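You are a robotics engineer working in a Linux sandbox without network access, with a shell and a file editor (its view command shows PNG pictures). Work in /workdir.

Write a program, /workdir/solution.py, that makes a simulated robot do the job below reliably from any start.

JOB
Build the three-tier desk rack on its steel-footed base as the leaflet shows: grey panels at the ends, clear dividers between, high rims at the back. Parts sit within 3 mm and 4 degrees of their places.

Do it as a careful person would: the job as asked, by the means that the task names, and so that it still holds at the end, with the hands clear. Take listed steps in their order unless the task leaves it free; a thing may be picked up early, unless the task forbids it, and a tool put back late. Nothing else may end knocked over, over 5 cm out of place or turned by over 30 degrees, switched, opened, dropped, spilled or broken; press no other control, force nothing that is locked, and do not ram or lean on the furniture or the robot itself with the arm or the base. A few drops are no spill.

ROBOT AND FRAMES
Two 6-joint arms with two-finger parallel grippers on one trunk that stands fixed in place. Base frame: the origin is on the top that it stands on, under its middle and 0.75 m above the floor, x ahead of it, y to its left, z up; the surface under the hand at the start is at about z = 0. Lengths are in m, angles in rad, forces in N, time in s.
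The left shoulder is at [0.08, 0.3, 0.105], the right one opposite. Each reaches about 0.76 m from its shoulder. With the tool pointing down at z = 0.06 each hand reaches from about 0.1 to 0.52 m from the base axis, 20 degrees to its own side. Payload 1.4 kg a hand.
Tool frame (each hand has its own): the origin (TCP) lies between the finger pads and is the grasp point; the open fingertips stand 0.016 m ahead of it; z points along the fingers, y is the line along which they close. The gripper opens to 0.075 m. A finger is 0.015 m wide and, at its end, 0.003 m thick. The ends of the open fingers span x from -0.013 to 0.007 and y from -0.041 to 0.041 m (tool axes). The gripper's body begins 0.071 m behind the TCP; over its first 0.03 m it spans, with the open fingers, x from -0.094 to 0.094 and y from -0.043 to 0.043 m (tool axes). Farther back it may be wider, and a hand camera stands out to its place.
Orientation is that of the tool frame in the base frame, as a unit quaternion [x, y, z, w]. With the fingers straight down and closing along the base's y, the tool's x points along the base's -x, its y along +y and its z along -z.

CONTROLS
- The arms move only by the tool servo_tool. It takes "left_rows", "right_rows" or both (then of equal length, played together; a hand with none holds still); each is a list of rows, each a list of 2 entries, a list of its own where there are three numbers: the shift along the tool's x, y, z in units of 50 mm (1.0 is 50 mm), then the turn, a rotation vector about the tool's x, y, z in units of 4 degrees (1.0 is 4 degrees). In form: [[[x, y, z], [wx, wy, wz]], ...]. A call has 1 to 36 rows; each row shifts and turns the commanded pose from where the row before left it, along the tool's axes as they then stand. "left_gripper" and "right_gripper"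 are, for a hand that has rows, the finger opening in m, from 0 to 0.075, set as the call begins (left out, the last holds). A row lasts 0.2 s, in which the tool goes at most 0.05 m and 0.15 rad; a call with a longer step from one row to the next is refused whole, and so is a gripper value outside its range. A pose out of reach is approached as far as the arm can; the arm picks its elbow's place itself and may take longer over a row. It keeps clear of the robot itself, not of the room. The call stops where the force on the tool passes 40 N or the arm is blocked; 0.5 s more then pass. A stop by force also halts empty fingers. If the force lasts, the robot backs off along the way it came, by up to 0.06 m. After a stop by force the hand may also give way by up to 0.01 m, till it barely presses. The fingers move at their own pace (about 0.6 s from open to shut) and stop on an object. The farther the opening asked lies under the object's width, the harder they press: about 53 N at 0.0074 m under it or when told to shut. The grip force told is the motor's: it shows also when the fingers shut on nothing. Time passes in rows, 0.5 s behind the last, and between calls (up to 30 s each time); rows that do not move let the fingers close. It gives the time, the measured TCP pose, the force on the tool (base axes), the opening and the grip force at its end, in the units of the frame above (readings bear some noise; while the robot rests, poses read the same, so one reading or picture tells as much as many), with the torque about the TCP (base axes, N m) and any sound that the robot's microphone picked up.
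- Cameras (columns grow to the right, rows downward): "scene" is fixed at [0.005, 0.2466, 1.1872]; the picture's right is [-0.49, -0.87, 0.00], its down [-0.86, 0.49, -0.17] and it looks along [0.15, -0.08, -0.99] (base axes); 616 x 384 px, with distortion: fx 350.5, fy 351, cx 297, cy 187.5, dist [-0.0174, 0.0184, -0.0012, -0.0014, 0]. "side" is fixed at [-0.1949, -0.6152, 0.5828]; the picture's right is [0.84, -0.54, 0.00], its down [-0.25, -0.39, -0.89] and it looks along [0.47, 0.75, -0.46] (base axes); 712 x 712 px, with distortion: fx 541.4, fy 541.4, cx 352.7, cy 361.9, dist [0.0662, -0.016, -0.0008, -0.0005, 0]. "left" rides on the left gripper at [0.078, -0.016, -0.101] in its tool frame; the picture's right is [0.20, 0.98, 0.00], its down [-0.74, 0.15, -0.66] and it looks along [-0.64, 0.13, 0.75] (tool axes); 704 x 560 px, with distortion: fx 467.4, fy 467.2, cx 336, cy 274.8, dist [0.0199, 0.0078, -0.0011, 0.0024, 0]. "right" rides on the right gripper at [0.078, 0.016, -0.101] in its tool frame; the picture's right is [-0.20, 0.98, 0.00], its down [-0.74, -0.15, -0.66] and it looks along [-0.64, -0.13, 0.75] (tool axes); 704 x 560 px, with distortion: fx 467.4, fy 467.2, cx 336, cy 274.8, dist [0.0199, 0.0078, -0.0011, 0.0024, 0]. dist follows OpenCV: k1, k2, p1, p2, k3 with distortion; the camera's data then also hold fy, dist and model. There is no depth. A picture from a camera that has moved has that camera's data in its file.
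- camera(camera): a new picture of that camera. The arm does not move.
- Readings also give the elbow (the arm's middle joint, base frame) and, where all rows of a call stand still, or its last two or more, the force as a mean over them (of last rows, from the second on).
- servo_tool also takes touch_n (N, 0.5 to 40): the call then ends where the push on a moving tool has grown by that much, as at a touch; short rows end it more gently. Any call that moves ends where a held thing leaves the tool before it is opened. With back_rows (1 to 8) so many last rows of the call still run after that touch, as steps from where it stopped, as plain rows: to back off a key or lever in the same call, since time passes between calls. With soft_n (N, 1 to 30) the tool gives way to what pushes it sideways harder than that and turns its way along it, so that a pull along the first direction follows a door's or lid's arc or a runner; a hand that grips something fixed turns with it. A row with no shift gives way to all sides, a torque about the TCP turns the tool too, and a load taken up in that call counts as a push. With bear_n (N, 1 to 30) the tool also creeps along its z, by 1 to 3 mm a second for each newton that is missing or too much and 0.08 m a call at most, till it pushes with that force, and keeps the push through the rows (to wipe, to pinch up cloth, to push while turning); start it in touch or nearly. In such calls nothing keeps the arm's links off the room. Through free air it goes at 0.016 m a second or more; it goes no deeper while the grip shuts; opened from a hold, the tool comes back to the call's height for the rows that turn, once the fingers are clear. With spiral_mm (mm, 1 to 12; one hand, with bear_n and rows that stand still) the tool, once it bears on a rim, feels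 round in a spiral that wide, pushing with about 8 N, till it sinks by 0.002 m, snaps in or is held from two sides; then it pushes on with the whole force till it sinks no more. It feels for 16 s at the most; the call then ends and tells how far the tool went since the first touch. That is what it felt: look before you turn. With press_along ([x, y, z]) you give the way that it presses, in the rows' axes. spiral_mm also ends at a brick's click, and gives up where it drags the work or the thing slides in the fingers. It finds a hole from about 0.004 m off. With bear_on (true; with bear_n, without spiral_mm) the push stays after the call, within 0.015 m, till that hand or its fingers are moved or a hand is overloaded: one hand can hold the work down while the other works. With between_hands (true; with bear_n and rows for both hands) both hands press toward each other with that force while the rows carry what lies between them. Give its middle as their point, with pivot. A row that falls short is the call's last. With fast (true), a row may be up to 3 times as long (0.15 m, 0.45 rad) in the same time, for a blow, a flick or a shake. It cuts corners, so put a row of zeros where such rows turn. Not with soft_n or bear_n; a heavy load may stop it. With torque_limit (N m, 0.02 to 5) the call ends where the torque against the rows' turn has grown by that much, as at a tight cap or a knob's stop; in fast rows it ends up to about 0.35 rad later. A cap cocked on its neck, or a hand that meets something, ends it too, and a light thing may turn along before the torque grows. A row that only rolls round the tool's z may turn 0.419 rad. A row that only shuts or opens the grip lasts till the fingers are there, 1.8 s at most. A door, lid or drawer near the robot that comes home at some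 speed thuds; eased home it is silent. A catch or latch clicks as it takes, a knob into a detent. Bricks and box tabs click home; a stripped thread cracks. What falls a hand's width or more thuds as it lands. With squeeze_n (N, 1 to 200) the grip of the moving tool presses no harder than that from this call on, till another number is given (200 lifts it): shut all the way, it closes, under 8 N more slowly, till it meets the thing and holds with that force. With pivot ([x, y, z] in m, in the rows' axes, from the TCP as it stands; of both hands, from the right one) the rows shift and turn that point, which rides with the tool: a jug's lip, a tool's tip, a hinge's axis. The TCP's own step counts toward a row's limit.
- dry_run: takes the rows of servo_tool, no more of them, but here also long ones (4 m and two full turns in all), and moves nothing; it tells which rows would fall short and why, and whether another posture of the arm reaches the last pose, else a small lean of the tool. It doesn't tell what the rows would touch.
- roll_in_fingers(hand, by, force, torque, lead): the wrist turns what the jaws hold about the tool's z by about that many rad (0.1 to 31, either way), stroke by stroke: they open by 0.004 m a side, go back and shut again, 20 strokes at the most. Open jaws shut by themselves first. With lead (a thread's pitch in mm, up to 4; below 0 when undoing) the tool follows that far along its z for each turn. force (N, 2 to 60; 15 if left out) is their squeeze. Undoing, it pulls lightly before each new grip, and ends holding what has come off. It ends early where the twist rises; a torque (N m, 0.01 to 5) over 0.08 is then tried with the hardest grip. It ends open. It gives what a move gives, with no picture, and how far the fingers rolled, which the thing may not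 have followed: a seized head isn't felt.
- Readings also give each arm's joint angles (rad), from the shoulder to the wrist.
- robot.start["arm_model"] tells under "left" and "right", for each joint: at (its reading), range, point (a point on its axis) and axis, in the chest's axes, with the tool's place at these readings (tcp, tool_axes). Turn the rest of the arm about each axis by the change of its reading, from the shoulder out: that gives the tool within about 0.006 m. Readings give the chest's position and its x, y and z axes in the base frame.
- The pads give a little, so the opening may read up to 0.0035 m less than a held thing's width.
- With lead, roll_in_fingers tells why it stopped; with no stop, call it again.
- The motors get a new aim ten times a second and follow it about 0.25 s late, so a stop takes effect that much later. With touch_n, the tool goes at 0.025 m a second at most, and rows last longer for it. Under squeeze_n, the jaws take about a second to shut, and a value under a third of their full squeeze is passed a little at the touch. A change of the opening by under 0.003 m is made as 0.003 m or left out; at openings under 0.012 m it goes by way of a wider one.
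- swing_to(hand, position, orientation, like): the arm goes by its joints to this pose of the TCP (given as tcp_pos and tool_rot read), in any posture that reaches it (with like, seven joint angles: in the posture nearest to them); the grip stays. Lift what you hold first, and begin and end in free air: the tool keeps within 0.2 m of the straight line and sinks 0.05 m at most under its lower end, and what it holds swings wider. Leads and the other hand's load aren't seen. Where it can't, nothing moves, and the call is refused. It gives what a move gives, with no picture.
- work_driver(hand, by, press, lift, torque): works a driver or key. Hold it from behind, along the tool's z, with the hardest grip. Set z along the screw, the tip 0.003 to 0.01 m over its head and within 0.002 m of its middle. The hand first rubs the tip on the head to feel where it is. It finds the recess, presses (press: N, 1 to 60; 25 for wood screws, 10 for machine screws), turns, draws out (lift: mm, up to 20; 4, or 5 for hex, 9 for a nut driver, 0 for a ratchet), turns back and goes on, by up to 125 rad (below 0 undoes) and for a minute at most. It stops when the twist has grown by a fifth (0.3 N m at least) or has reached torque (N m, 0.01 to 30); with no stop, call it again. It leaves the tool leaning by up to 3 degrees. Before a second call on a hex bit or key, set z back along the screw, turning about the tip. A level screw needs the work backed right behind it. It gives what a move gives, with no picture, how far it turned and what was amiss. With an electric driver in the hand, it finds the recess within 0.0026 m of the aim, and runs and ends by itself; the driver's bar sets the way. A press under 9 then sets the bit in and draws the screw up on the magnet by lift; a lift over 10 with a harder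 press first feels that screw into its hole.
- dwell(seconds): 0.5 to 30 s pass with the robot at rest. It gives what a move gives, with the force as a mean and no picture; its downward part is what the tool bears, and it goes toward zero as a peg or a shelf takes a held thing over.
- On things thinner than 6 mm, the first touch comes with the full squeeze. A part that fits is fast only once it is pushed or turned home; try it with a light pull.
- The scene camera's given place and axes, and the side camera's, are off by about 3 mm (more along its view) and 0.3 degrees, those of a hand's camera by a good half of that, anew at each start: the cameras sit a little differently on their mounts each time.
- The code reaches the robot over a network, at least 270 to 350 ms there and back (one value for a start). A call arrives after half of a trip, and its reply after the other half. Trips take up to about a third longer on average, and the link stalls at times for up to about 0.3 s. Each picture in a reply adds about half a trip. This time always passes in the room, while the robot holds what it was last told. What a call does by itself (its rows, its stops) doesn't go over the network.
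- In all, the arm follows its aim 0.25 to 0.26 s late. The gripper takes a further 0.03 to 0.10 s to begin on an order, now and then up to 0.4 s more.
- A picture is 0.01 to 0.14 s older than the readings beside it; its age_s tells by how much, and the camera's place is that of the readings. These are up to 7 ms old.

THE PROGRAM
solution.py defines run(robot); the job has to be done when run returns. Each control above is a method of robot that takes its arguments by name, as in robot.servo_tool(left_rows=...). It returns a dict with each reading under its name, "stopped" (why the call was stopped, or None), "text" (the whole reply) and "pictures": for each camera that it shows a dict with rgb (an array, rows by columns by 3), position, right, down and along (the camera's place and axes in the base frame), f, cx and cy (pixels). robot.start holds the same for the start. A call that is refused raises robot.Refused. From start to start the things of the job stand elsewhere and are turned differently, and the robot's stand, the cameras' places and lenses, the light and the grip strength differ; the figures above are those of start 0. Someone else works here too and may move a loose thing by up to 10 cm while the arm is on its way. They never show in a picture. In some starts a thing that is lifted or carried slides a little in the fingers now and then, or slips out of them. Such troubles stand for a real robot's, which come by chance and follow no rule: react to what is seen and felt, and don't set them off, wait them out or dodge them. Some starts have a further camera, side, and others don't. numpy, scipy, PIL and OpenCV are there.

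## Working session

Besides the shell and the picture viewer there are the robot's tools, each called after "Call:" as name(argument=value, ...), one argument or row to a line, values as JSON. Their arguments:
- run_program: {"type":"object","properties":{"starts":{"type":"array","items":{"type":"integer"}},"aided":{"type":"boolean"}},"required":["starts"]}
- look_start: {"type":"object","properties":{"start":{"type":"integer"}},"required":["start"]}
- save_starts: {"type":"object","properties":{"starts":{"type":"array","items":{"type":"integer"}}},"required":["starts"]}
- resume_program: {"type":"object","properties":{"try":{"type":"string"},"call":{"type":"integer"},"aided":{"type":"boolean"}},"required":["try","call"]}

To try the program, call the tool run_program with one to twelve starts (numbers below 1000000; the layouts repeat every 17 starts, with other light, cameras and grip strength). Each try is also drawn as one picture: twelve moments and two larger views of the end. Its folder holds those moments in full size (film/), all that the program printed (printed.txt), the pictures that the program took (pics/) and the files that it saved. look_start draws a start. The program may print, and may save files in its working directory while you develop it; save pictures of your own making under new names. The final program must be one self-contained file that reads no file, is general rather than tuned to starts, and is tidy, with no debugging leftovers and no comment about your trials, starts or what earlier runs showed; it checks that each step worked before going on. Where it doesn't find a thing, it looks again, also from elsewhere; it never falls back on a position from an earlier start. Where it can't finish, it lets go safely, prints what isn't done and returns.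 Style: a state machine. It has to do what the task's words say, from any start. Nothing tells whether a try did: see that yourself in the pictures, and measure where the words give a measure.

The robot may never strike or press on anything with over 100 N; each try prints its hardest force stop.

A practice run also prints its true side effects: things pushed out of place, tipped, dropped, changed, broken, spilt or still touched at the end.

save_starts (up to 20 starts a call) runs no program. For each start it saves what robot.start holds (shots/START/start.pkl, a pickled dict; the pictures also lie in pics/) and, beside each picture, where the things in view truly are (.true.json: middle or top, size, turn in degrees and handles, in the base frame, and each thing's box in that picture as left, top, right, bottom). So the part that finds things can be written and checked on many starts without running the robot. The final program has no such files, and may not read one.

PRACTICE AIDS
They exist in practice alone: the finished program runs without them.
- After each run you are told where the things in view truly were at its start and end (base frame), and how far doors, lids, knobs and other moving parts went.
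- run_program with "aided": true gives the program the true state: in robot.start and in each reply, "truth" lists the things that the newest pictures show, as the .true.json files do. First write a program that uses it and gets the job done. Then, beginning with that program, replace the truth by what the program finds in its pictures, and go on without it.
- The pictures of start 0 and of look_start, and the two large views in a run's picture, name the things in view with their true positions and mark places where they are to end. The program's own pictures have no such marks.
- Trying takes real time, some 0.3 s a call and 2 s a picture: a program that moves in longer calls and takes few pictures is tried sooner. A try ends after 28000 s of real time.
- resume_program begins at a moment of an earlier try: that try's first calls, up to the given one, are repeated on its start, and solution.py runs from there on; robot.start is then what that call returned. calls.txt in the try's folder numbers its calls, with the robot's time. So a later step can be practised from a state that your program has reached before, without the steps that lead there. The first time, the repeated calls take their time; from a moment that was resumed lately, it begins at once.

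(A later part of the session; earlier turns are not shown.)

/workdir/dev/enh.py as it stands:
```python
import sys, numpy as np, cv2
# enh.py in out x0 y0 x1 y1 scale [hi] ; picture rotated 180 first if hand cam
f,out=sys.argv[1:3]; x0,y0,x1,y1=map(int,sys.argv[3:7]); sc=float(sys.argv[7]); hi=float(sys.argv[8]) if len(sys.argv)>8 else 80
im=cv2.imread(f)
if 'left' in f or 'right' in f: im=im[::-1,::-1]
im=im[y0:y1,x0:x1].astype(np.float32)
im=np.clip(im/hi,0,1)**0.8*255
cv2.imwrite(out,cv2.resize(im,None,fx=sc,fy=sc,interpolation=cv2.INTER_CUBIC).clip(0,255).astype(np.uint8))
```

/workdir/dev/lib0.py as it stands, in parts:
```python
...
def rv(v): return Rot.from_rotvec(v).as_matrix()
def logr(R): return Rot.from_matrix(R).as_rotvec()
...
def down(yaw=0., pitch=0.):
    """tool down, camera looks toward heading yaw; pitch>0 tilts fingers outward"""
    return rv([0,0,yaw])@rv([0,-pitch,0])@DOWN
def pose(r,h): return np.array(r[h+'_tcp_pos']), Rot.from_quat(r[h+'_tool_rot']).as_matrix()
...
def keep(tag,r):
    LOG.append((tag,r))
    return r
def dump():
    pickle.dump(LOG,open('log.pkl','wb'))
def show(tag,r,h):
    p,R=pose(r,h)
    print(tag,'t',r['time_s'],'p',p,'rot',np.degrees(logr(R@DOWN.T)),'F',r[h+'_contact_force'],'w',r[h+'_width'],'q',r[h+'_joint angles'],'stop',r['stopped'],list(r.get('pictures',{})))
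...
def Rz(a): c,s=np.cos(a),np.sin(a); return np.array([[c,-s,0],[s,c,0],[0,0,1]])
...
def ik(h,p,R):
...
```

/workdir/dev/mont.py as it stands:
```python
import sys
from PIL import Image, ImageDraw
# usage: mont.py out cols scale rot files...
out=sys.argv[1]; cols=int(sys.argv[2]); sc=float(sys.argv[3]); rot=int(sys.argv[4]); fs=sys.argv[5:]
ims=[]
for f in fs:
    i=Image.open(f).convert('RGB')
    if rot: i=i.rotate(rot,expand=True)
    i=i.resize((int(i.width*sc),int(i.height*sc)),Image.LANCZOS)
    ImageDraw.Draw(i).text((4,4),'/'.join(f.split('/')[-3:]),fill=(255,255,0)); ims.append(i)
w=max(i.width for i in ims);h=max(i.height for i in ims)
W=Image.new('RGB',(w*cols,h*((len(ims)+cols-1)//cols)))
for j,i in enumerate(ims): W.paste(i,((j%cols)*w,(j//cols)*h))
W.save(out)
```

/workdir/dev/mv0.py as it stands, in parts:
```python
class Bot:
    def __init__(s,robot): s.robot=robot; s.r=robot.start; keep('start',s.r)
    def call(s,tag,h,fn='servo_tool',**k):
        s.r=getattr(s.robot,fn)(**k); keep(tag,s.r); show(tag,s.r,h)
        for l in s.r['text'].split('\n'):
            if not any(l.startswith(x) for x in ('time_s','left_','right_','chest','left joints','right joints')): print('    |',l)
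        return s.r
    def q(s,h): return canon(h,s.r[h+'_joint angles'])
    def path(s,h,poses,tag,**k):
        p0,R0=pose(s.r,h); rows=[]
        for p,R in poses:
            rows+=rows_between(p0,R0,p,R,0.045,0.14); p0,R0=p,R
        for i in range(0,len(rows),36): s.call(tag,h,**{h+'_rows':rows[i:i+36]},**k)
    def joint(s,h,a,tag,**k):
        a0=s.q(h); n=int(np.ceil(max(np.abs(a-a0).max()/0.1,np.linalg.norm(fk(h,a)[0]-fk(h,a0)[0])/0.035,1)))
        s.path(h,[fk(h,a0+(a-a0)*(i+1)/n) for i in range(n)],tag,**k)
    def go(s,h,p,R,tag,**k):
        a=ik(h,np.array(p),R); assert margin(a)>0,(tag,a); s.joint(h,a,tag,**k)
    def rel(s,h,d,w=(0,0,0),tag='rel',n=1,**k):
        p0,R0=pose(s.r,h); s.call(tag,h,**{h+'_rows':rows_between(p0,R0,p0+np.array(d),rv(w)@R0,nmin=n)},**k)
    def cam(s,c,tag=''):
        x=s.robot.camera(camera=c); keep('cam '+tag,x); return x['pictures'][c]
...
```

View /workdir/view/a.png

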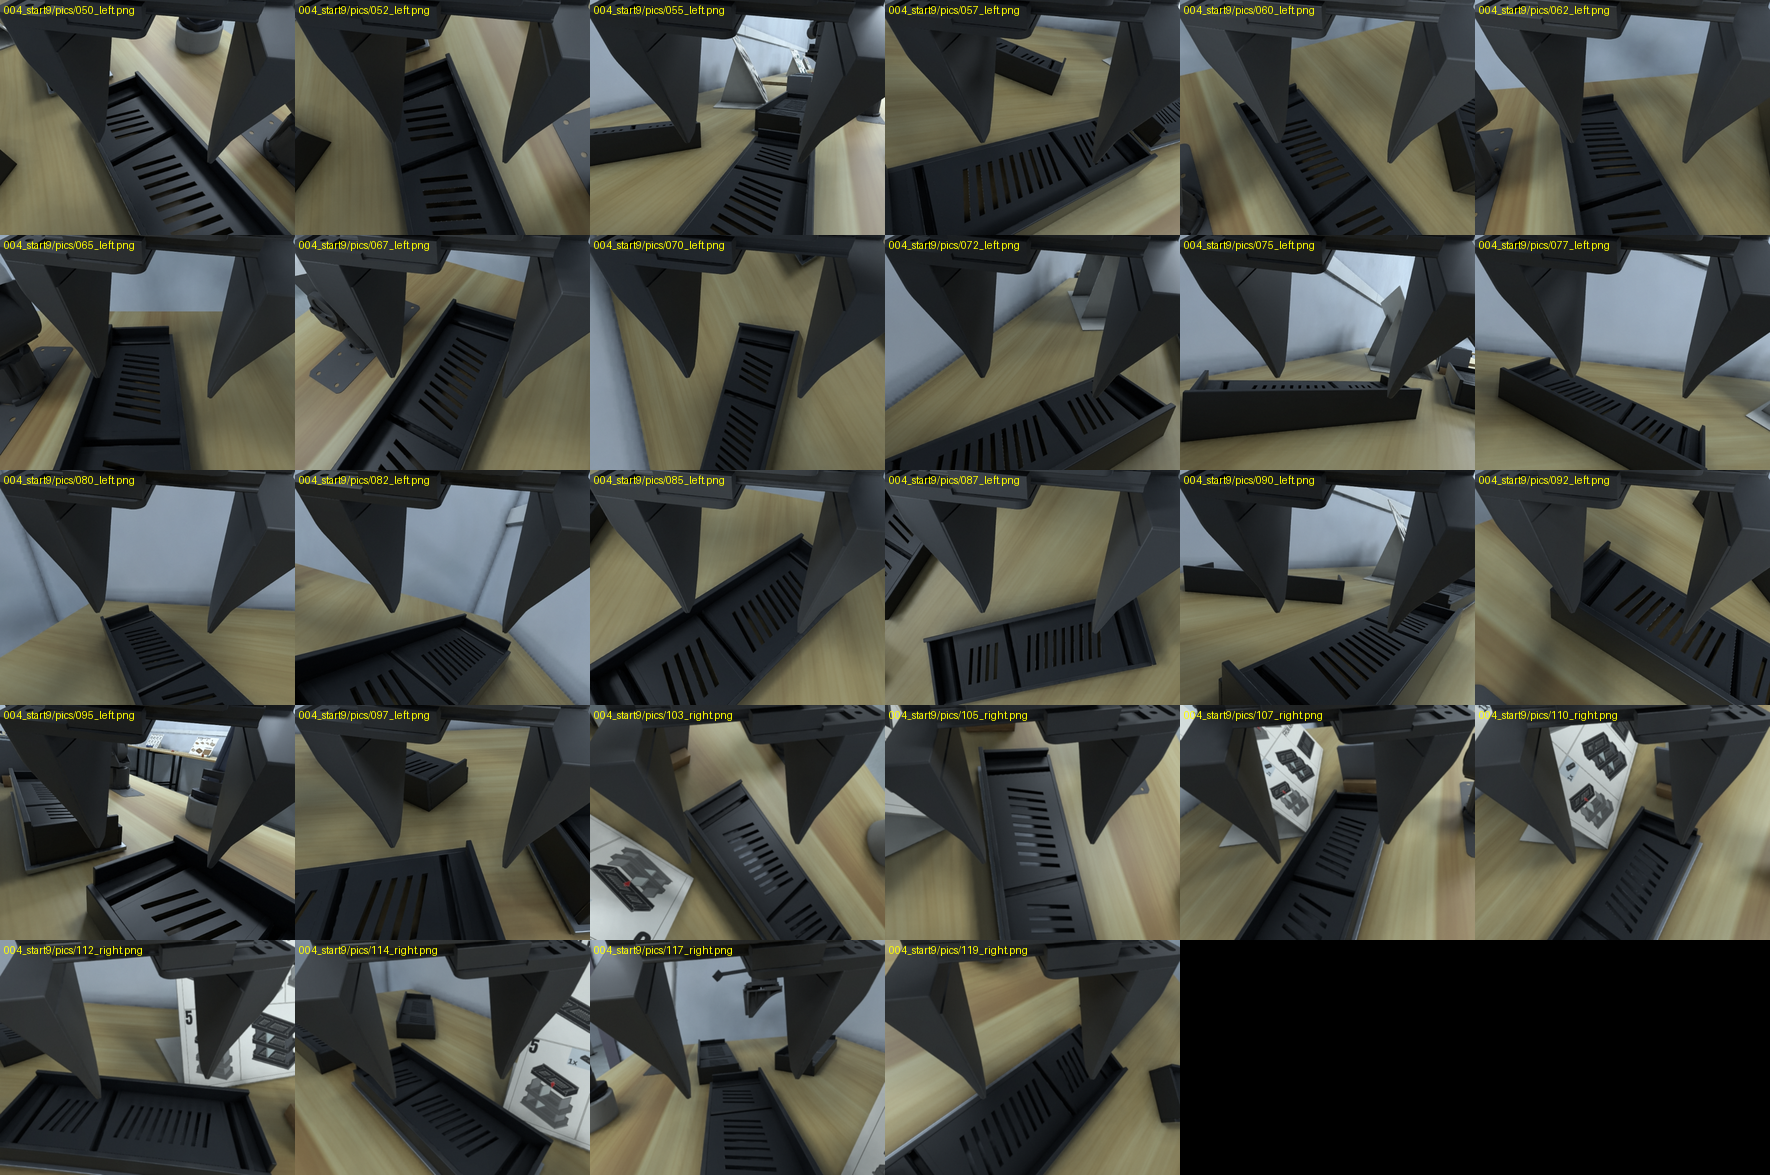

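```bash
cd /workdir; d=runs/004_start9/pics; python3 dev/enh.py $d/087_left.png view/a.png 60 330 704 560 2.5 75; python3 dev/enh.py $d/095_left.png view/b.png 0 130 704 560 2.2 90; python3 - <<'EOF'
from PIL import Image
a=Image.open('view/a.png');b=Image.open('view/b.png')
W=Image.new('RGB',(max(a.width,b.width),a.height+b.height));W.paste(a,(0,0));W.paste(b,(0,a.height));W.save('view/a.png')
EOF
```

```text
(no output)
```

View /workdir/view/a.png

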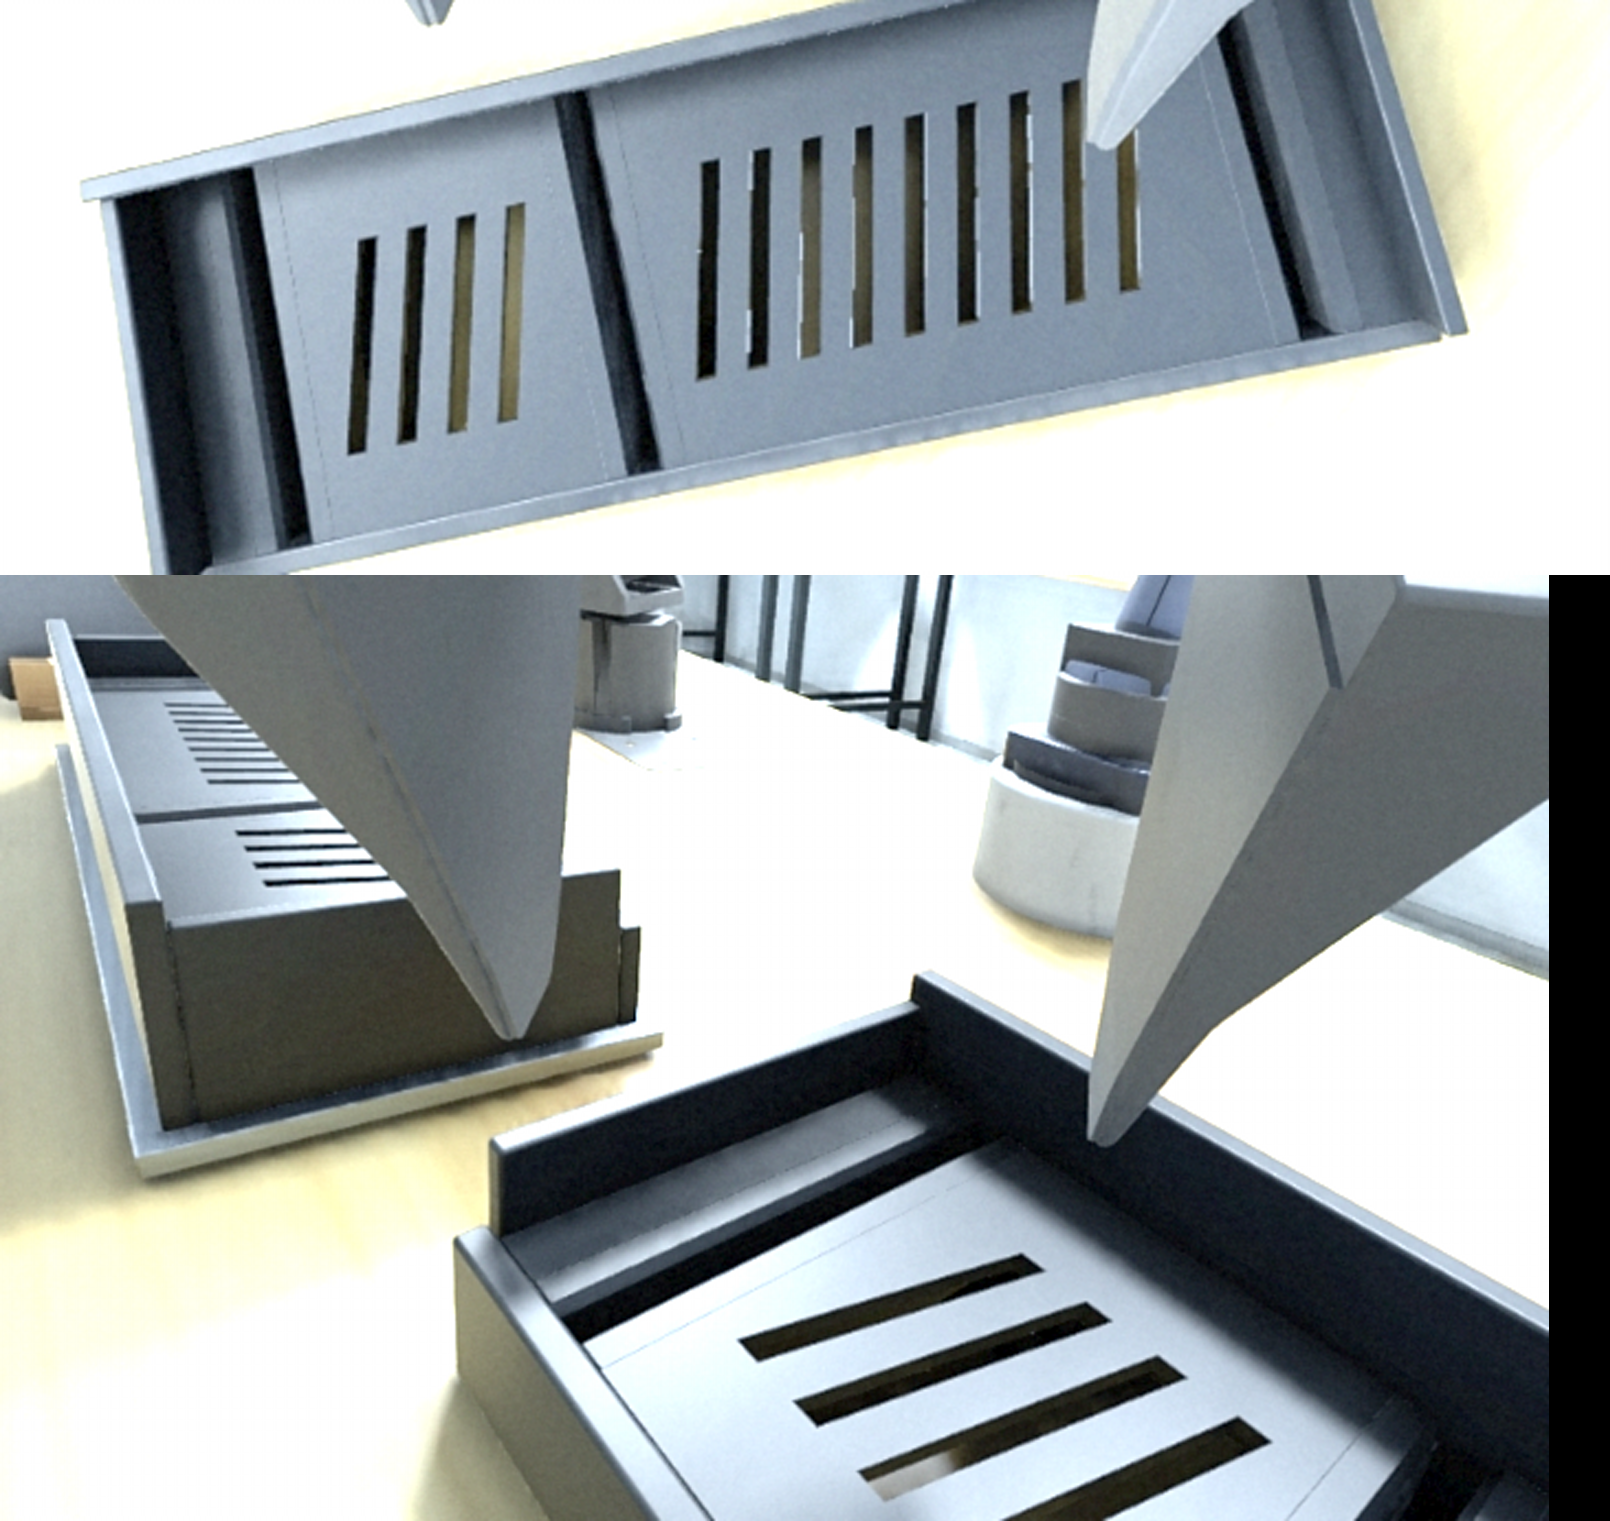

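```bash
cd /workdir/dev; cat > vis0.py <<'EOF'
from lib0 import *
import cv2
def Tm(R,p):
    T=np.eye(4);T[:3,:3]=R;T[:3,3]=p;return T
def inv(T): return Tm(T[:3,:3].T,-T[:3,:3].T@T[:3,3])
def ex(v): return Tm(rv(v[3:]),v[:3])
def ap(T,P): return np.asarray(P)@T[:3,:3].T+T[:3,3]
class Cam:
    def __init__(s,c):
        s.rgb=c['rgb'];s.fx=c['f'];s.fy=c.get('fy',c['f']);s.cx=c['cx'];s.cy=c['cy'];s.d=np.array(c.get('dist',np.zeros(5)),float)
        R=np.array([c['right'],c['down'],c['along']]).T;U,_,V=np.linalg.svd(R);s.T=Tm(U@V,c['position'])
    def proj(s,P):
        z=np.maximum(P[...,2],1e-4);x=P[...,0]/z;y=P[...,1]/z;r=np.minimum(x*x+y*y,4);k1,k2,p1,p2,k3=s.d
        k=1+r*(k1+r*(k2+r*k3))
        return np.stack([s.fx*(x*k+2*p1*x*y+p2*(r+2*x*x))+s.cx,s.fy*(y*k+p1*(r+2*y*y)+2*p2*x*y)+s.cy],-1)
    def rays(s,uv):
        K=np.array([[s.fx,0,s.cx],[0,s.fy,s.cy],[0,0,1]]);n=cv2.undistortPoints(np.array(uv,float).reshape(-1,1,2),K,s.d)[:,0]
        return np.c_[n,np.ones(len(n))]
def loadcam(f):
    import json
    c=json.load(open(f[:-4]+'.json'));c['rgb']=cv2.imread(f)[:,:,::-1].copy();return Cam(c)
EOF
cat > t2.py <<'EOF'
from vis0 import *
from scipy.optimize import least_squares
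d='../runs/004_start9/pics/'
c1=loadcam(d+'087_left.png');c2=loadcam(d+'095_left.png')
def u1(x,y): return (703-(60+(x+.5)/2.5-.5),559-(330+(y+.5)/2.5-.5))
def u2(x,y): return (703-((x+.5)/2.2-.5),559-(130+(y-575+.5)/2.2-.5))
names='t hf he zf v0 v1 pitch vw vy sk s0 s1a s1b s2'.split()
x0=np.array([.005,.03,.045,.028,-.1,-.01,.012,.005,.025,.006,-.12,-.045,-.035,.12])
def pts(x):
    t,hf,he,zf,v0,v1,pi,vw,vy,sk,s0,s1a,s1b,s2=x
    def vent(xc): return [(xc-vw/2+sk,vy,zf),(xc+vw/2+sk,vy,zf),(xc-vw/2-sk,-vy,zf),(xc+vw/2-sk,-vy,zf)]
    yi=.052-t
    A=[(-.15,.052,.05),(.15,-yi,he),(.15,-.052,hf)]+vent(v0)+vent(v0+3*pi)+vent(v1)+vent(v1+8*pi)[2:]+[(s0,-yi,zf),(s1a,-yi,zf),(s1b,-yi,zf),(s2,-yi,zf)]
    B=[(-.15,-.052,hf),(-.15,-.052,0),(-.15,-yi,he),(-.15,.052,.05),(-.15,yi,.05)]+vent(v0)+vent(v0+2*pi)[:2]+[(s0,yi,zf)]
    return np.array(A),np.array(B)
UA=[u1(*p) for p in [(82,183),(1467,331),(1442,341),(358,240),(377,237),(347,455),(365,452),(507,206),(525,203),(498,421),(517,418),(702,162),(719,159),(697,380),(715,377),(1121,292),(1139,289),(312,542),(626,473),(662,468),(1302,338)]]
UB=[u2(*p) for p in [(456,1242),(456,1372),(492,1138),(927,971),(914,975),(1023,1253),(1043,1269),(737,1341),(758,1361),(1162,1355),(1186,1377),(1003,1136)]]
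TA=inv(c1.T)@Tm(Rz(np.radians(49)),[.524,.223,0]);TB=inv(c2.T)@Tm(Rz(np.radians(94)),[.23,.251,0])
def res(v):
    A,B=pts(v[12:]);return np.r_[(c1.proj(ap(TA@ex(v[:6]),A))-UA).ravel(),(c2.proj(ap(TB@ex(v[6:12]),B))-UB).ravel()]
s=least_squares(res,np.r_[np.zeros(12),x0],loss='soft_l1',x_scale=.01)
print(dict(zip(names,np.round(s.x[12:]*1000,2))));print(s.fun.round(1));print(s.x[:12])
EOF
python3 t2.py
```

```text
{'t': np.float64(8.65), 'hf': np.float64(28.52), 'he': np.float64(45.16), 'zf': np.float64(28.94), 'v0': np.float64(-100.17), 'v1': np.float64(-12.1), 'pitch': np.float64(12.86), 'vw': np.float64(4.49), 'vy': np.float64(24.84), 'sk': np.float64(5.67), 's0': np.float64(-119.54), 's1a': np.float64(-41.52), 's1b': np.float64(-32.68), 's2': np.float64(120.56)}
[-0.2 -2.1  0.  -0.5  0.2 -4.3 -0.   0.6  0.6  0.9  0.2 -0.   0.3  0.3 -0.1  0.4  0.1  0.7 -0.7 -0.2 -0.2  0.1  0.5  0.   0.2  0.4 -0.3  0.5 -0.4  0.8  0.5
  0.8  0.1  1.1 -0.4 -1.3 -0.2 -1.8 -0.1 -0.8 -0.1 -0.3  4.7 -0.2 -0.5 -0.5 -0.8 -0.  -3.9  2.3  4.  -0.5 -1.5  1.2 -2.   0.8 -0.8  0.7  0.6  0.2  1.4 -0.8
  0.2 -0.6  1.2 -1.6]
[ 0.0042 -0.0067  0.0025 -0.0174  0.0262  0.0323 -0.0001  0.0022 -0.0021  0.0533  0.0123  0.0009]
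```

```bash
cd /workdir/dev; python3 - <<'EOF'
s=open('t2.py').read()
s=s.replace("names='t hf","names='ye tb W H t hf").replace("x0=np.array([.005,","x0=np.array([.047,.005,.052,.05,.005,").replace("    t,hf,he","    ye,tb,W,H,t,hf,he")
s=s.replace("yi=.052-t","yi=W-t").replace("(.15,-yi,he)","(.15,-ye,he)").replace("(-.15,-yi,he)","(-.15,-ye,he)").replace("(-.15,yi,.05)","(-.15,W-tb,H)").replace(".052,.05)","W,H)").replace("-.052","-W")
s=s.replace("[.047,.005,.052,.05,","[.047,.005,.052,.05,")
open('t2.py','w').write(s)
EOF
python3 t2.py | sed 's/np.float64//g'
```

```text
{'ye': (42.64), 'tb': (3.63), 'W': (50.13), 'H': (49.69), 't': (7.71), 'hf': (27.71), 'he': (44.5), 'zf': (29.36), 'v0': (-99.93), 'v1': (-12.51), 'pitch': (12.77), 'vw': (4.41), 'vy': (24.58), 'sk': (5.43), 's0': (-118.49), 's1a': (-41.36), 's1b': (-32.65), 's2': (119.82)}
[-0.5 -3.7 -0.6  0.3  0.5 -1.8  0.1  0.6  0.8  0.9  0.5  0.   0.7  0.4 -0.2  0.2  0.1  0.5 -0.7 -0.2 -0.2  0.1  0.4 -0.5  0.2 -0.2 -0.5  0.3 -0.5  0.6  0.4
  0.1  0.1  0.4 -0.2 -0.3 -0.2 -1.  -0.  -0.  -0.  -0.1  2.8 -0.1 -1.4  0.1  0.  -0.2  0.1  0.1  0.   0.1 -1.1  1.1 -1.6  0.8 -0.9  0.5  0.5  0.1  1.1 -0.8
 -0.1 -0.4  1.4 -3.7]
[ 0.0047 -0.007   0.0036 -0.0276  0.0348  0.0277  0.0011  0.0007 -0.      0.0404  0.0048  0.0047]
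```

```bash
cd /workdir; d=runs/004_start9/pics; python3 dev/enh.py $d/095_left.png view/a.png 190 290 480 520 3 110; python3 dev/enh.py $d/097_left.png view/b.png 260 310 520 540 3 60;python3 dev/enh.py $d/090_left.png view/c.png 80 350 370 560 3 60;python3 dev/enh.py $d/072_left.png view/d.png 440 310 704 520 3 60; python3 dev/mont.py view/a.png 2 1 0 view/a.png view/b.png view/c.png view/d.png
```

```text
(no output)
```

View /workdir/view/a.png

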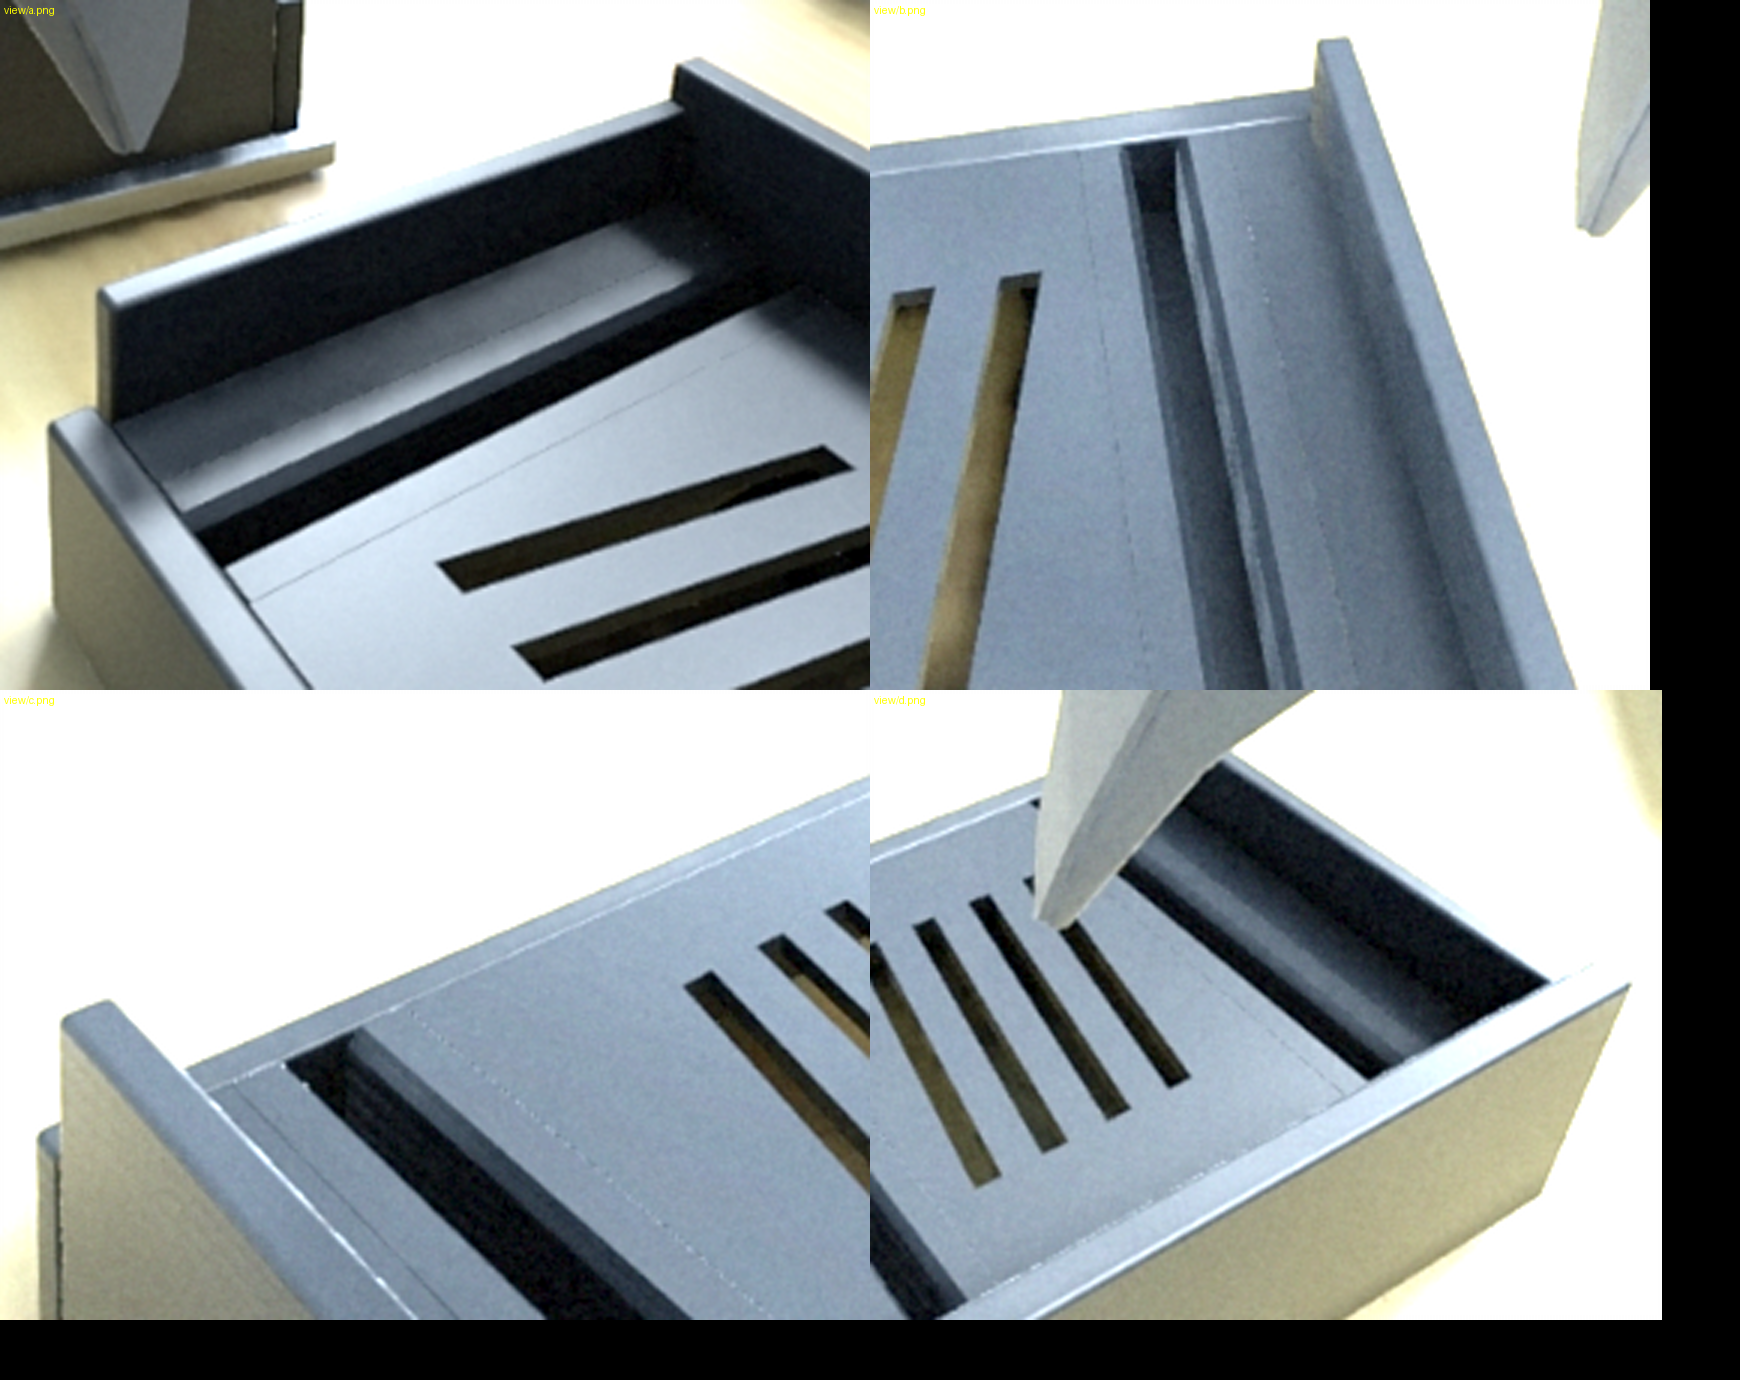

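```bash
cd /workdir; python3 - <<'EOF'
s=open('dev/mv0.py').read()
s=s.replace("class Bot:","import builtins\n_f=open('log.txt','w') if os.path.basename(os.getcwd()) not in('dev','workdir') else sys.stdout\ndef print(*a,**k): builtins.print(*a,file=_f,flush=True,**k)\nclass Bot:",1)
s=s.replace("s.r=robot.start; keep('start',s.r)","s.r=robot.start; keep('start',s.r); s.cmd={h:pose(s.r,h) for h in ('left','right')}")
s=s.replace("p0,R0=pose(s.r,h); rows=[]","p0,R0=s.cmd[h]; rows=[]; s.cmd[h]=poses[-1]")
s=s.replace("p0,R0=pose(s.r,h); s.call(tag","p0,R0=s.cmd[h]; s.cmd[h]=(p0+np.array(d),rv(w)@R0); s.call(tag")
s=s.replace("keep(tag,s.r); show(tag,s.r,h)","s.r['cmd']=dict(s.cmd); keep(tag,s.r); show(tag,s.r,h); p,R=pose(s.r,h); print('      err',(p-s.cmd[h][0])*1000,np.degrees(logr(R@s.cmd[h][1].T)),'grip',s.r[h+'_grasp_force'])")
s=s.replace("a0=s.q(h);","a0=ik(h,*s.cmd[h]);")
open('dev/mv0.py','w').write(s)
EOF
cat > dev/e3.py <<'EOF'
def frame(z,x):
    z=np.array(z,float);z/=np.linalg.norm(z);x=np.array(x,float);x-=z*(x@z);x/=np.linalg.norm(x);return np.c_[x,np.cross(z,x),z]
def run(robot):
    b=Bot(robot); L,R='left','right'
    b.go(L,[0.36,0.42,0.15],down(0.3),'table')
    for w in (0.075,0.04,0.02,0.006,0.0):
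        b.rel(L,[0,0,0],tag='w',n=4,left_gripper=w); b.cam(L,f'w{w}')
    b.go(R,[0.17,-0.53,0.17],down(-1.1),'up')
    for w in (0.075,0.04,0.02,0.006):
        b.rel(R,[0,0,0],tag='w',n=4,right_gripper=w); b.cam(R,f'w{w}')
    b.rel(R,[0,0,0],tag='w',n=3,right_gripper=0.075)
    for p,y in (([0.29,-0.5,0.15],0),([0.25,-0.45,0.16],0),([0.29,-0.45,0.15],-1.2),([0.29,-0.43,0.15],0.9)):
        b.go(R,p,down(y),'pan'); b.cam(R,'pan')
    b.go(R,[0.3,-0.3,0.2],down(1.2,0.4),'pre')
    b.go(R,[0.3,-0.08,0.22],down(1.57,1.15),'look')
    b.go(L,[0.3,0.3,0.15],down(0),'l',left_gripper=0.02)
    b.go(L,[0.32,0.12,0.13],down(0),'l'); b.cam(R,'grip side')
    b.go(L,[0.32,0.10,0.13],down(-1.57),'l'); b.cam(R,'grip back')
    b.go(L,[0.32,0.10,0.13],down(-1.57),'l',left_gripper=0.075); b.cam(R,'grip back')
    b.go(L,[0.32,0.12,0.13],down(1.2),'l',left_gripper=0.02); b.cam(R,'grip front')
    b.go(R,[0.3,-0.16,0.22],down(1.57,1.15),'look')
    y=np.radians(-88); c=np.array([0.188,0.098,0])+Rz(y)@[0,0.0495,0]
    b.go(L,c+[0,0,0.10],down(y),'over',left_gripper=0.035); b.cam(L,'over')
    b.rel(L,[0,0,-0.052],tag='down',n=5); b.cam(L,'down')
    b.rel(L,[0,0,0],tag='shut',n=5,left_gripper=0.); b.cam(L,'shut')
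    b.rel(L,[0,0,0.1],tag='lift',n=6); b.cam(L,'lift'); b.cam(R,'lift'); b.cam('scene'); b.cam('side')
    b.call('dwell',L,'dwell',seconds=1)
    b.go(L,[0.3,0.17,0.17],down(y),'mid')
    b.go(L,[0.33,0.14,0.2],frame([0,-1,-0.6],[-1,0,0]),'show'); b.cam(L,'show'); b.cam(R,'under')
    b.go(R,[0.25,-0.07,0.17],down(1.57,1.2),'look'); b.cam(R,'under')
    b.go(R,[0.40,-0.05,0.17],down(1.4,1.2),'look'); b.cam(R,'under')
    b.go(R,[0.43,-0.03,0.17],down(1.9,1.2),'look'); b.cam(R,'under')
    b.go(R,[0.24,-0.03,0.17],down(1.0,1.2),'look'); b.cam(R,'under')
    dump()
EOF
cat dev/lib0.py dev/mv0.py dev/e3.py > solution.py; cat > dev/fake.py <<'EOF'
# checks reachability asserts of an exploration script without the simulator
import pickle,sys,os
os.chdir('/workdir/dev')
g={}; exec(open('/workdir/solution.py').read(),g)
class F:
    start=pickle.load(open(f'/workdir/shots/{sys.argv[1]}/start.pkl','rb'))
    def __getattr__(s,n): return lambda **k: dict(s.start)
g['print']=lambda *a,**k:None; g['dump']=lambda:None
g['run'](F()); print('ok')
EOF
python3 dev/fake.py 14
```

```text
ok
```

Call:
run_program(
  starts=[14],
  aided=true,
)

```text
start 14: the program ran to its end; ended at 105 s after 65 calls; force stops 0; side effects: rack shelf is still touched; picture: runs/005_start14/film.png
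truly, at the start (base frame, m): rack base middle [0.331, -0.135, 0.029], turned -92.0 degrees; grey end panel middle [0.293, -0.365, 0.055], turned -90.0 degrees; clear rack divider middle [0.293, -0.409, 0.055], turned -90.0 degrees; grey end panel middle [0.293, -0.453, 0.055], turned -90.0 degrees; black rack shelf middle [0.188, 0.098, 0.025], turned -88.0 degrees; grey end panel middle [0.293, -0.497, 0.055], turned -90.0 degrees; clear rack divider middle [0.293, -0.541, 0.055], turned -90.0 degrees; grey end panel middle [0.293, -0.585, 0.055], turned -90.0 degrees; black rack shelf middle [0.399, 0.223, 0.025], turned -83.0 degrees; leaflet middle [0.562, -0.493, 0.133], turned -97.0 degrees
truly, at the end (base frame, m): rack base middle [0.331, -0.135, 0.029], turned -92.0 degrees; grey end panel middle [0.293, -0.365, 0.055], turned -90.0 degrees; clear rack divider middle [0.293, -0.409, 0.055], turned -90.0 degrees; grey end panel middle [0.293, -0.453, 0.055], turned -90.0 degrees; black rack shelf middle [0.327, 0.093, 0.208], turned -2.0 degrees; grey end panel middle [0.293, -0.497, 0.055], turned -90.0 degrees; clear rack divider middle [0.293, -0.541, 0.055], turned -90.0 degrees; grey end panel middle [0.293, -0.585, 0.055], turned -90.0 degrees; black rack shelf middle [0.399, 0.223, 0.025], turned -83.0 degrees
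```

```bash
cd /workdir; d=runs/005_start14; grep -A1 -E '^(over|down|shut|lift|dwell|mid|show|l t)' $d/log.txt | sed -e 's/stop None \[\]//' | cut -c1-150; grep '|' $d/log.txt | cut -c1-200; ls $d/pics/*.png | wc -l; python3 dev/mont.py view/a.png 5 0.5 180 $(ls $d/pics/*_left.png $d/pics/*_right.png | grep -v 000_ | tail -n +9)
```

```text
l t 47.6 p [0.299  0.3005 0.1501] rot [-0.4584  0.6875 -0.3438] F [3.1, 0.7, 2.0] w 0.02 q [-0.005, 0.056, 0.0, 1.672, 1.428, 1.562, -0.014] 
      err [-1.   0.5  0.1] [-0.4584  0.6875 -0.3438] grip 0.1
l t 49.6 p [0.3138 0.1245 0.131 ] rot [-0.4583  0.8021 -1.4896] F [-3.5, 2.2, -2.3] w 0.02 q [0.529, 0.293, 0.0, 1.466, 1.389, 1.557, 0.504] 
      err [-6.2  4.5  1. ] [-0.4583  0.8021 -1.4896] grip 0.0
l t 54.0 p [0.3181 0.102  0.1313] rot [ -0.5074  -0.2537 -88.5407] F [-3.0, 3.2, -2.0] w 0.02 q [0.747, 0.316, 0.0, 1.433, 1.391, 1.562, -0.799] 
      err [-1.9  2.   1.3] [-0.4863  0.1619  1.413 ] grip 0.1
l t 56.4 p [0.3188 0.1024 0.1313] rot [ -0.6347  -0.3808 -88.8644] F [-0.5, -0.5, -0.2] w 0.075 q [0.745, 0.316, 0.0, 1.433, 1.389, 1.56, -0.808] 
      err [-1.2  2.4  1.3] [-0.6484  0.1618  1.0889] grip 0.0
l t 62.8 p [0.3187 0.1179 0.1277] rot [ 0.8488  0.8488 66.3289] F [2.9, -2.9, 2.1] w 0.0203 q [0.471, 0.162, 0.0, 1.641, 1.356, 1.564, 1.628] 
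      err [-1.3 -2.1 -2.3] [ 0.2091  1.1151 -2.4237] grip 0.1
--
over t 71.2 p [0.2359 0.0983 0.0986] rot [ -0.3784   0.883  -86.026 ] F [1.7, -3.6, 1.7] w 0.0352 q [0.937, 0.138, 0.0, 1.784, 1.232, 1.562, -0.564] 
      err [-1.5698 -1.4275 -1.4   ] [0.31   0.8161 1.9722] grip 0.1
down t 73.6 p [0.2364 0.0991 0.0551] rot [ -0.5064  -0.5064 -87.4853] F [-0.4, 0.6, 2.1] w 0.0352 q [0.937, 0.147, 0.0, 1.946, 1.04, 1.564, -0.59] 
      err [-1.0698 -0.6275  7.1   ] [-0.6485 -0.0113  0.5136] grip 0.0
shut t 76.2 p [0.2372 0.0979 0.0547] rot [ -0.6325  -0.7589 -87.4052] F [-1.1, 0.2, 2.4] w 0.0055 q [0.937, 0.148, 0.0, 1.948, 1.033, 1.562, -0.59] 
      err [-0.2698 -1.8275  6.7   ] [-0.8897 -0.0966  0.5928] grip 55.6
lift t 78.7 p [0.2413 0.0942 0.1378] rot [ -0.5062   0.1265 -87.5686] F [0.5, -0.7, -4.4] w 0.0055 q [0.934, 0.145, 0.0, 1.618, 1.381, 1.562, -0.593] 
      err [  3.8302  -5.5275 -10.2   ] [-0.2501  0.4008  0.4309] grip 55.6
dwell t 82.7 p [0.2392 0.0969 0.1387] rot [ -0.3796   0.8858 -87.5673] F [-0.5, 0.5, -4.3] w 0.0055 q [0.934, 0.145, 0.0, 1.618, 1.395, 1.562, -0.593]
      err [ 1.7302 -2.8275 -9.3   ] [0.3099 0.8157 0.4308] grip 55.9
mid t 84.3 p [0.3018 0.166  0.1588] rot [ -0.379    1.1371 -86.6731] F [0.4, 0.5, -4.3] w 0.0055 q [0.628, 0.14, 0.0, 1.545, 1.478, 1.567, -0.887] 
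      err [  1.8  -4.  -11.2] [0.4693 0.9811 1.324 ] grip 56.1
show t 89.6 p [0.3315 0.1461 0.1872] rot [-54.6109  -0.5949  -1.7847] F [2.3, 0.1, -1.3] w 0.0055 q [0.061, 0.148, 0.0, 1.693, 1.223, 0.62, 0.066] 
      err [  1.5   6.1 -12.8] [ 4.4203 -1.345  -1.2131] grip 55.8
34
```

View /workdir/view/a.png

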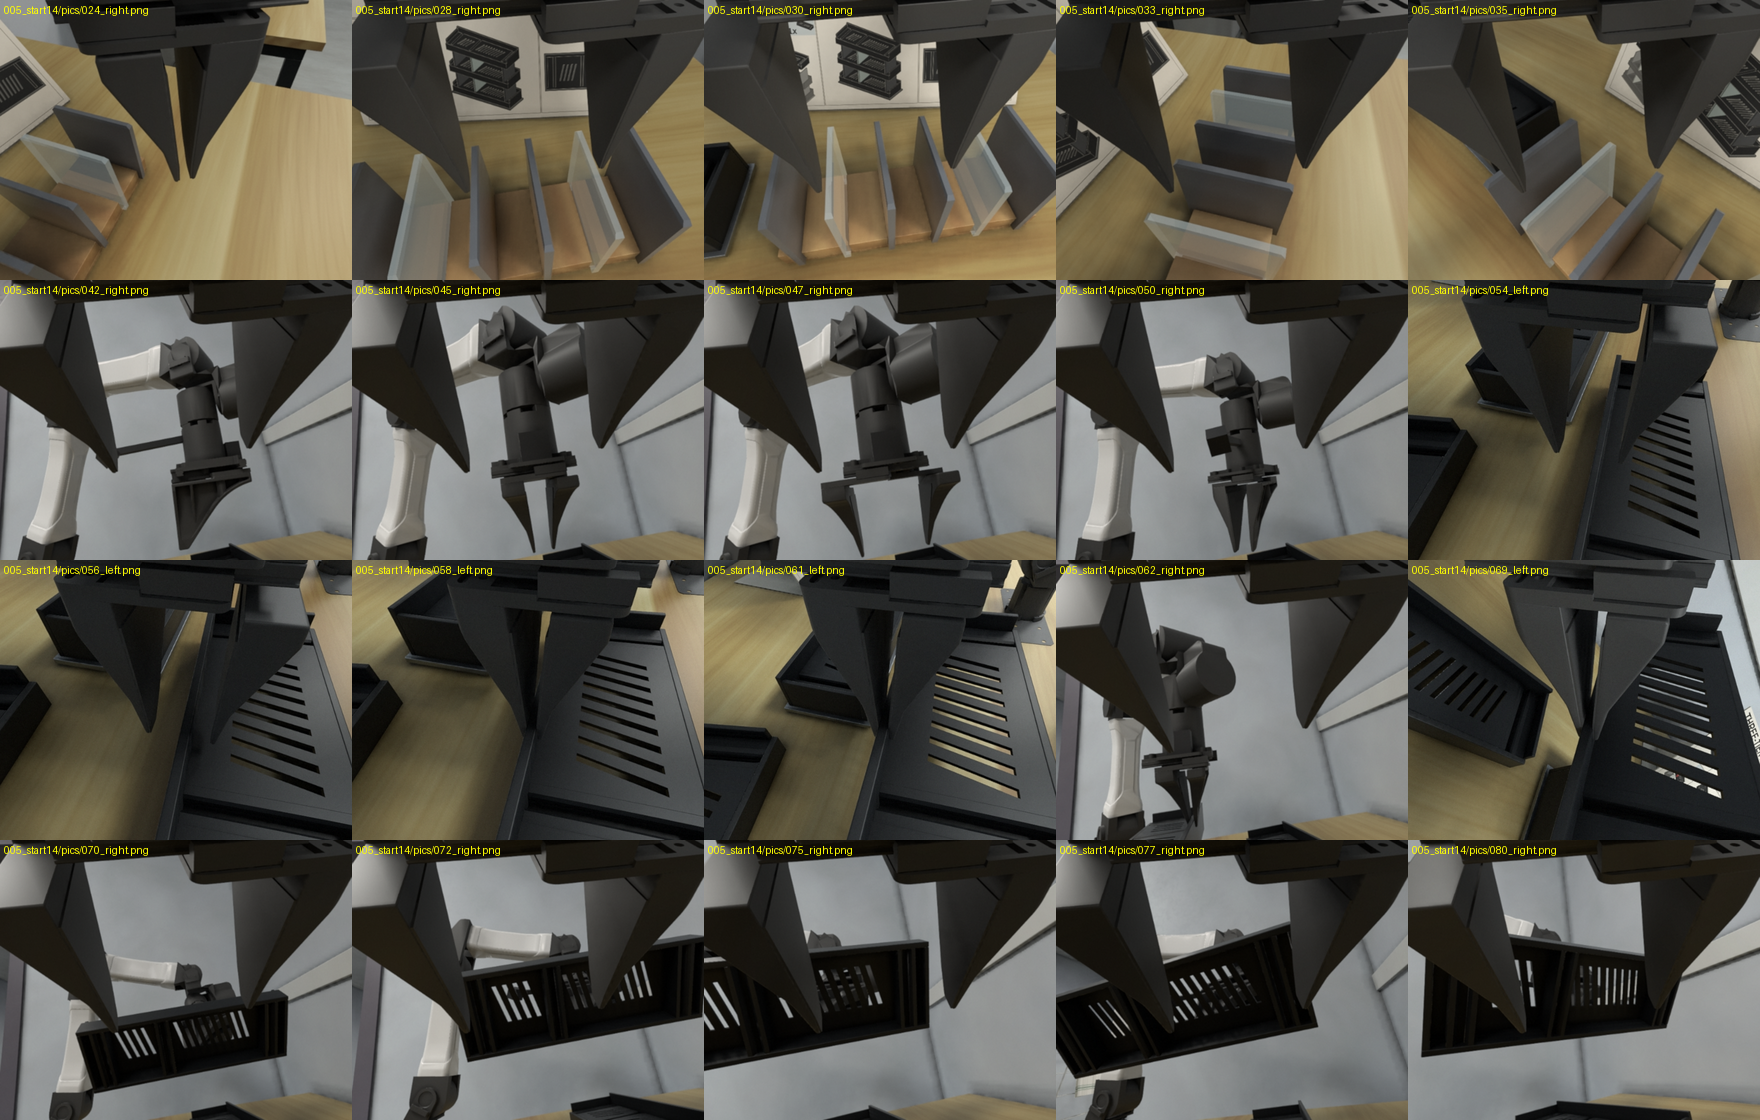

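```bash
cd /workdir; d=runs/005_start14/pics; python3 dev/enh.py $d/072_right.png view/a.png 190 230 480 460 3 35; python3 dev/enh.py $d/075_right.png view/b.png 200 180 490 410 3 35;python3 dev/enh.py $d/042_right.png view/c.png 170 90 540 560 1.8 130;python3 dev/enh.py $d/047_right.png view/d.png 190 90 560 560 1.8 130; python3 dev/mont.py view/a.png 2 1 0 view/a.png view/b.png view/c.png view/d.png
```

```text
(no output)
```

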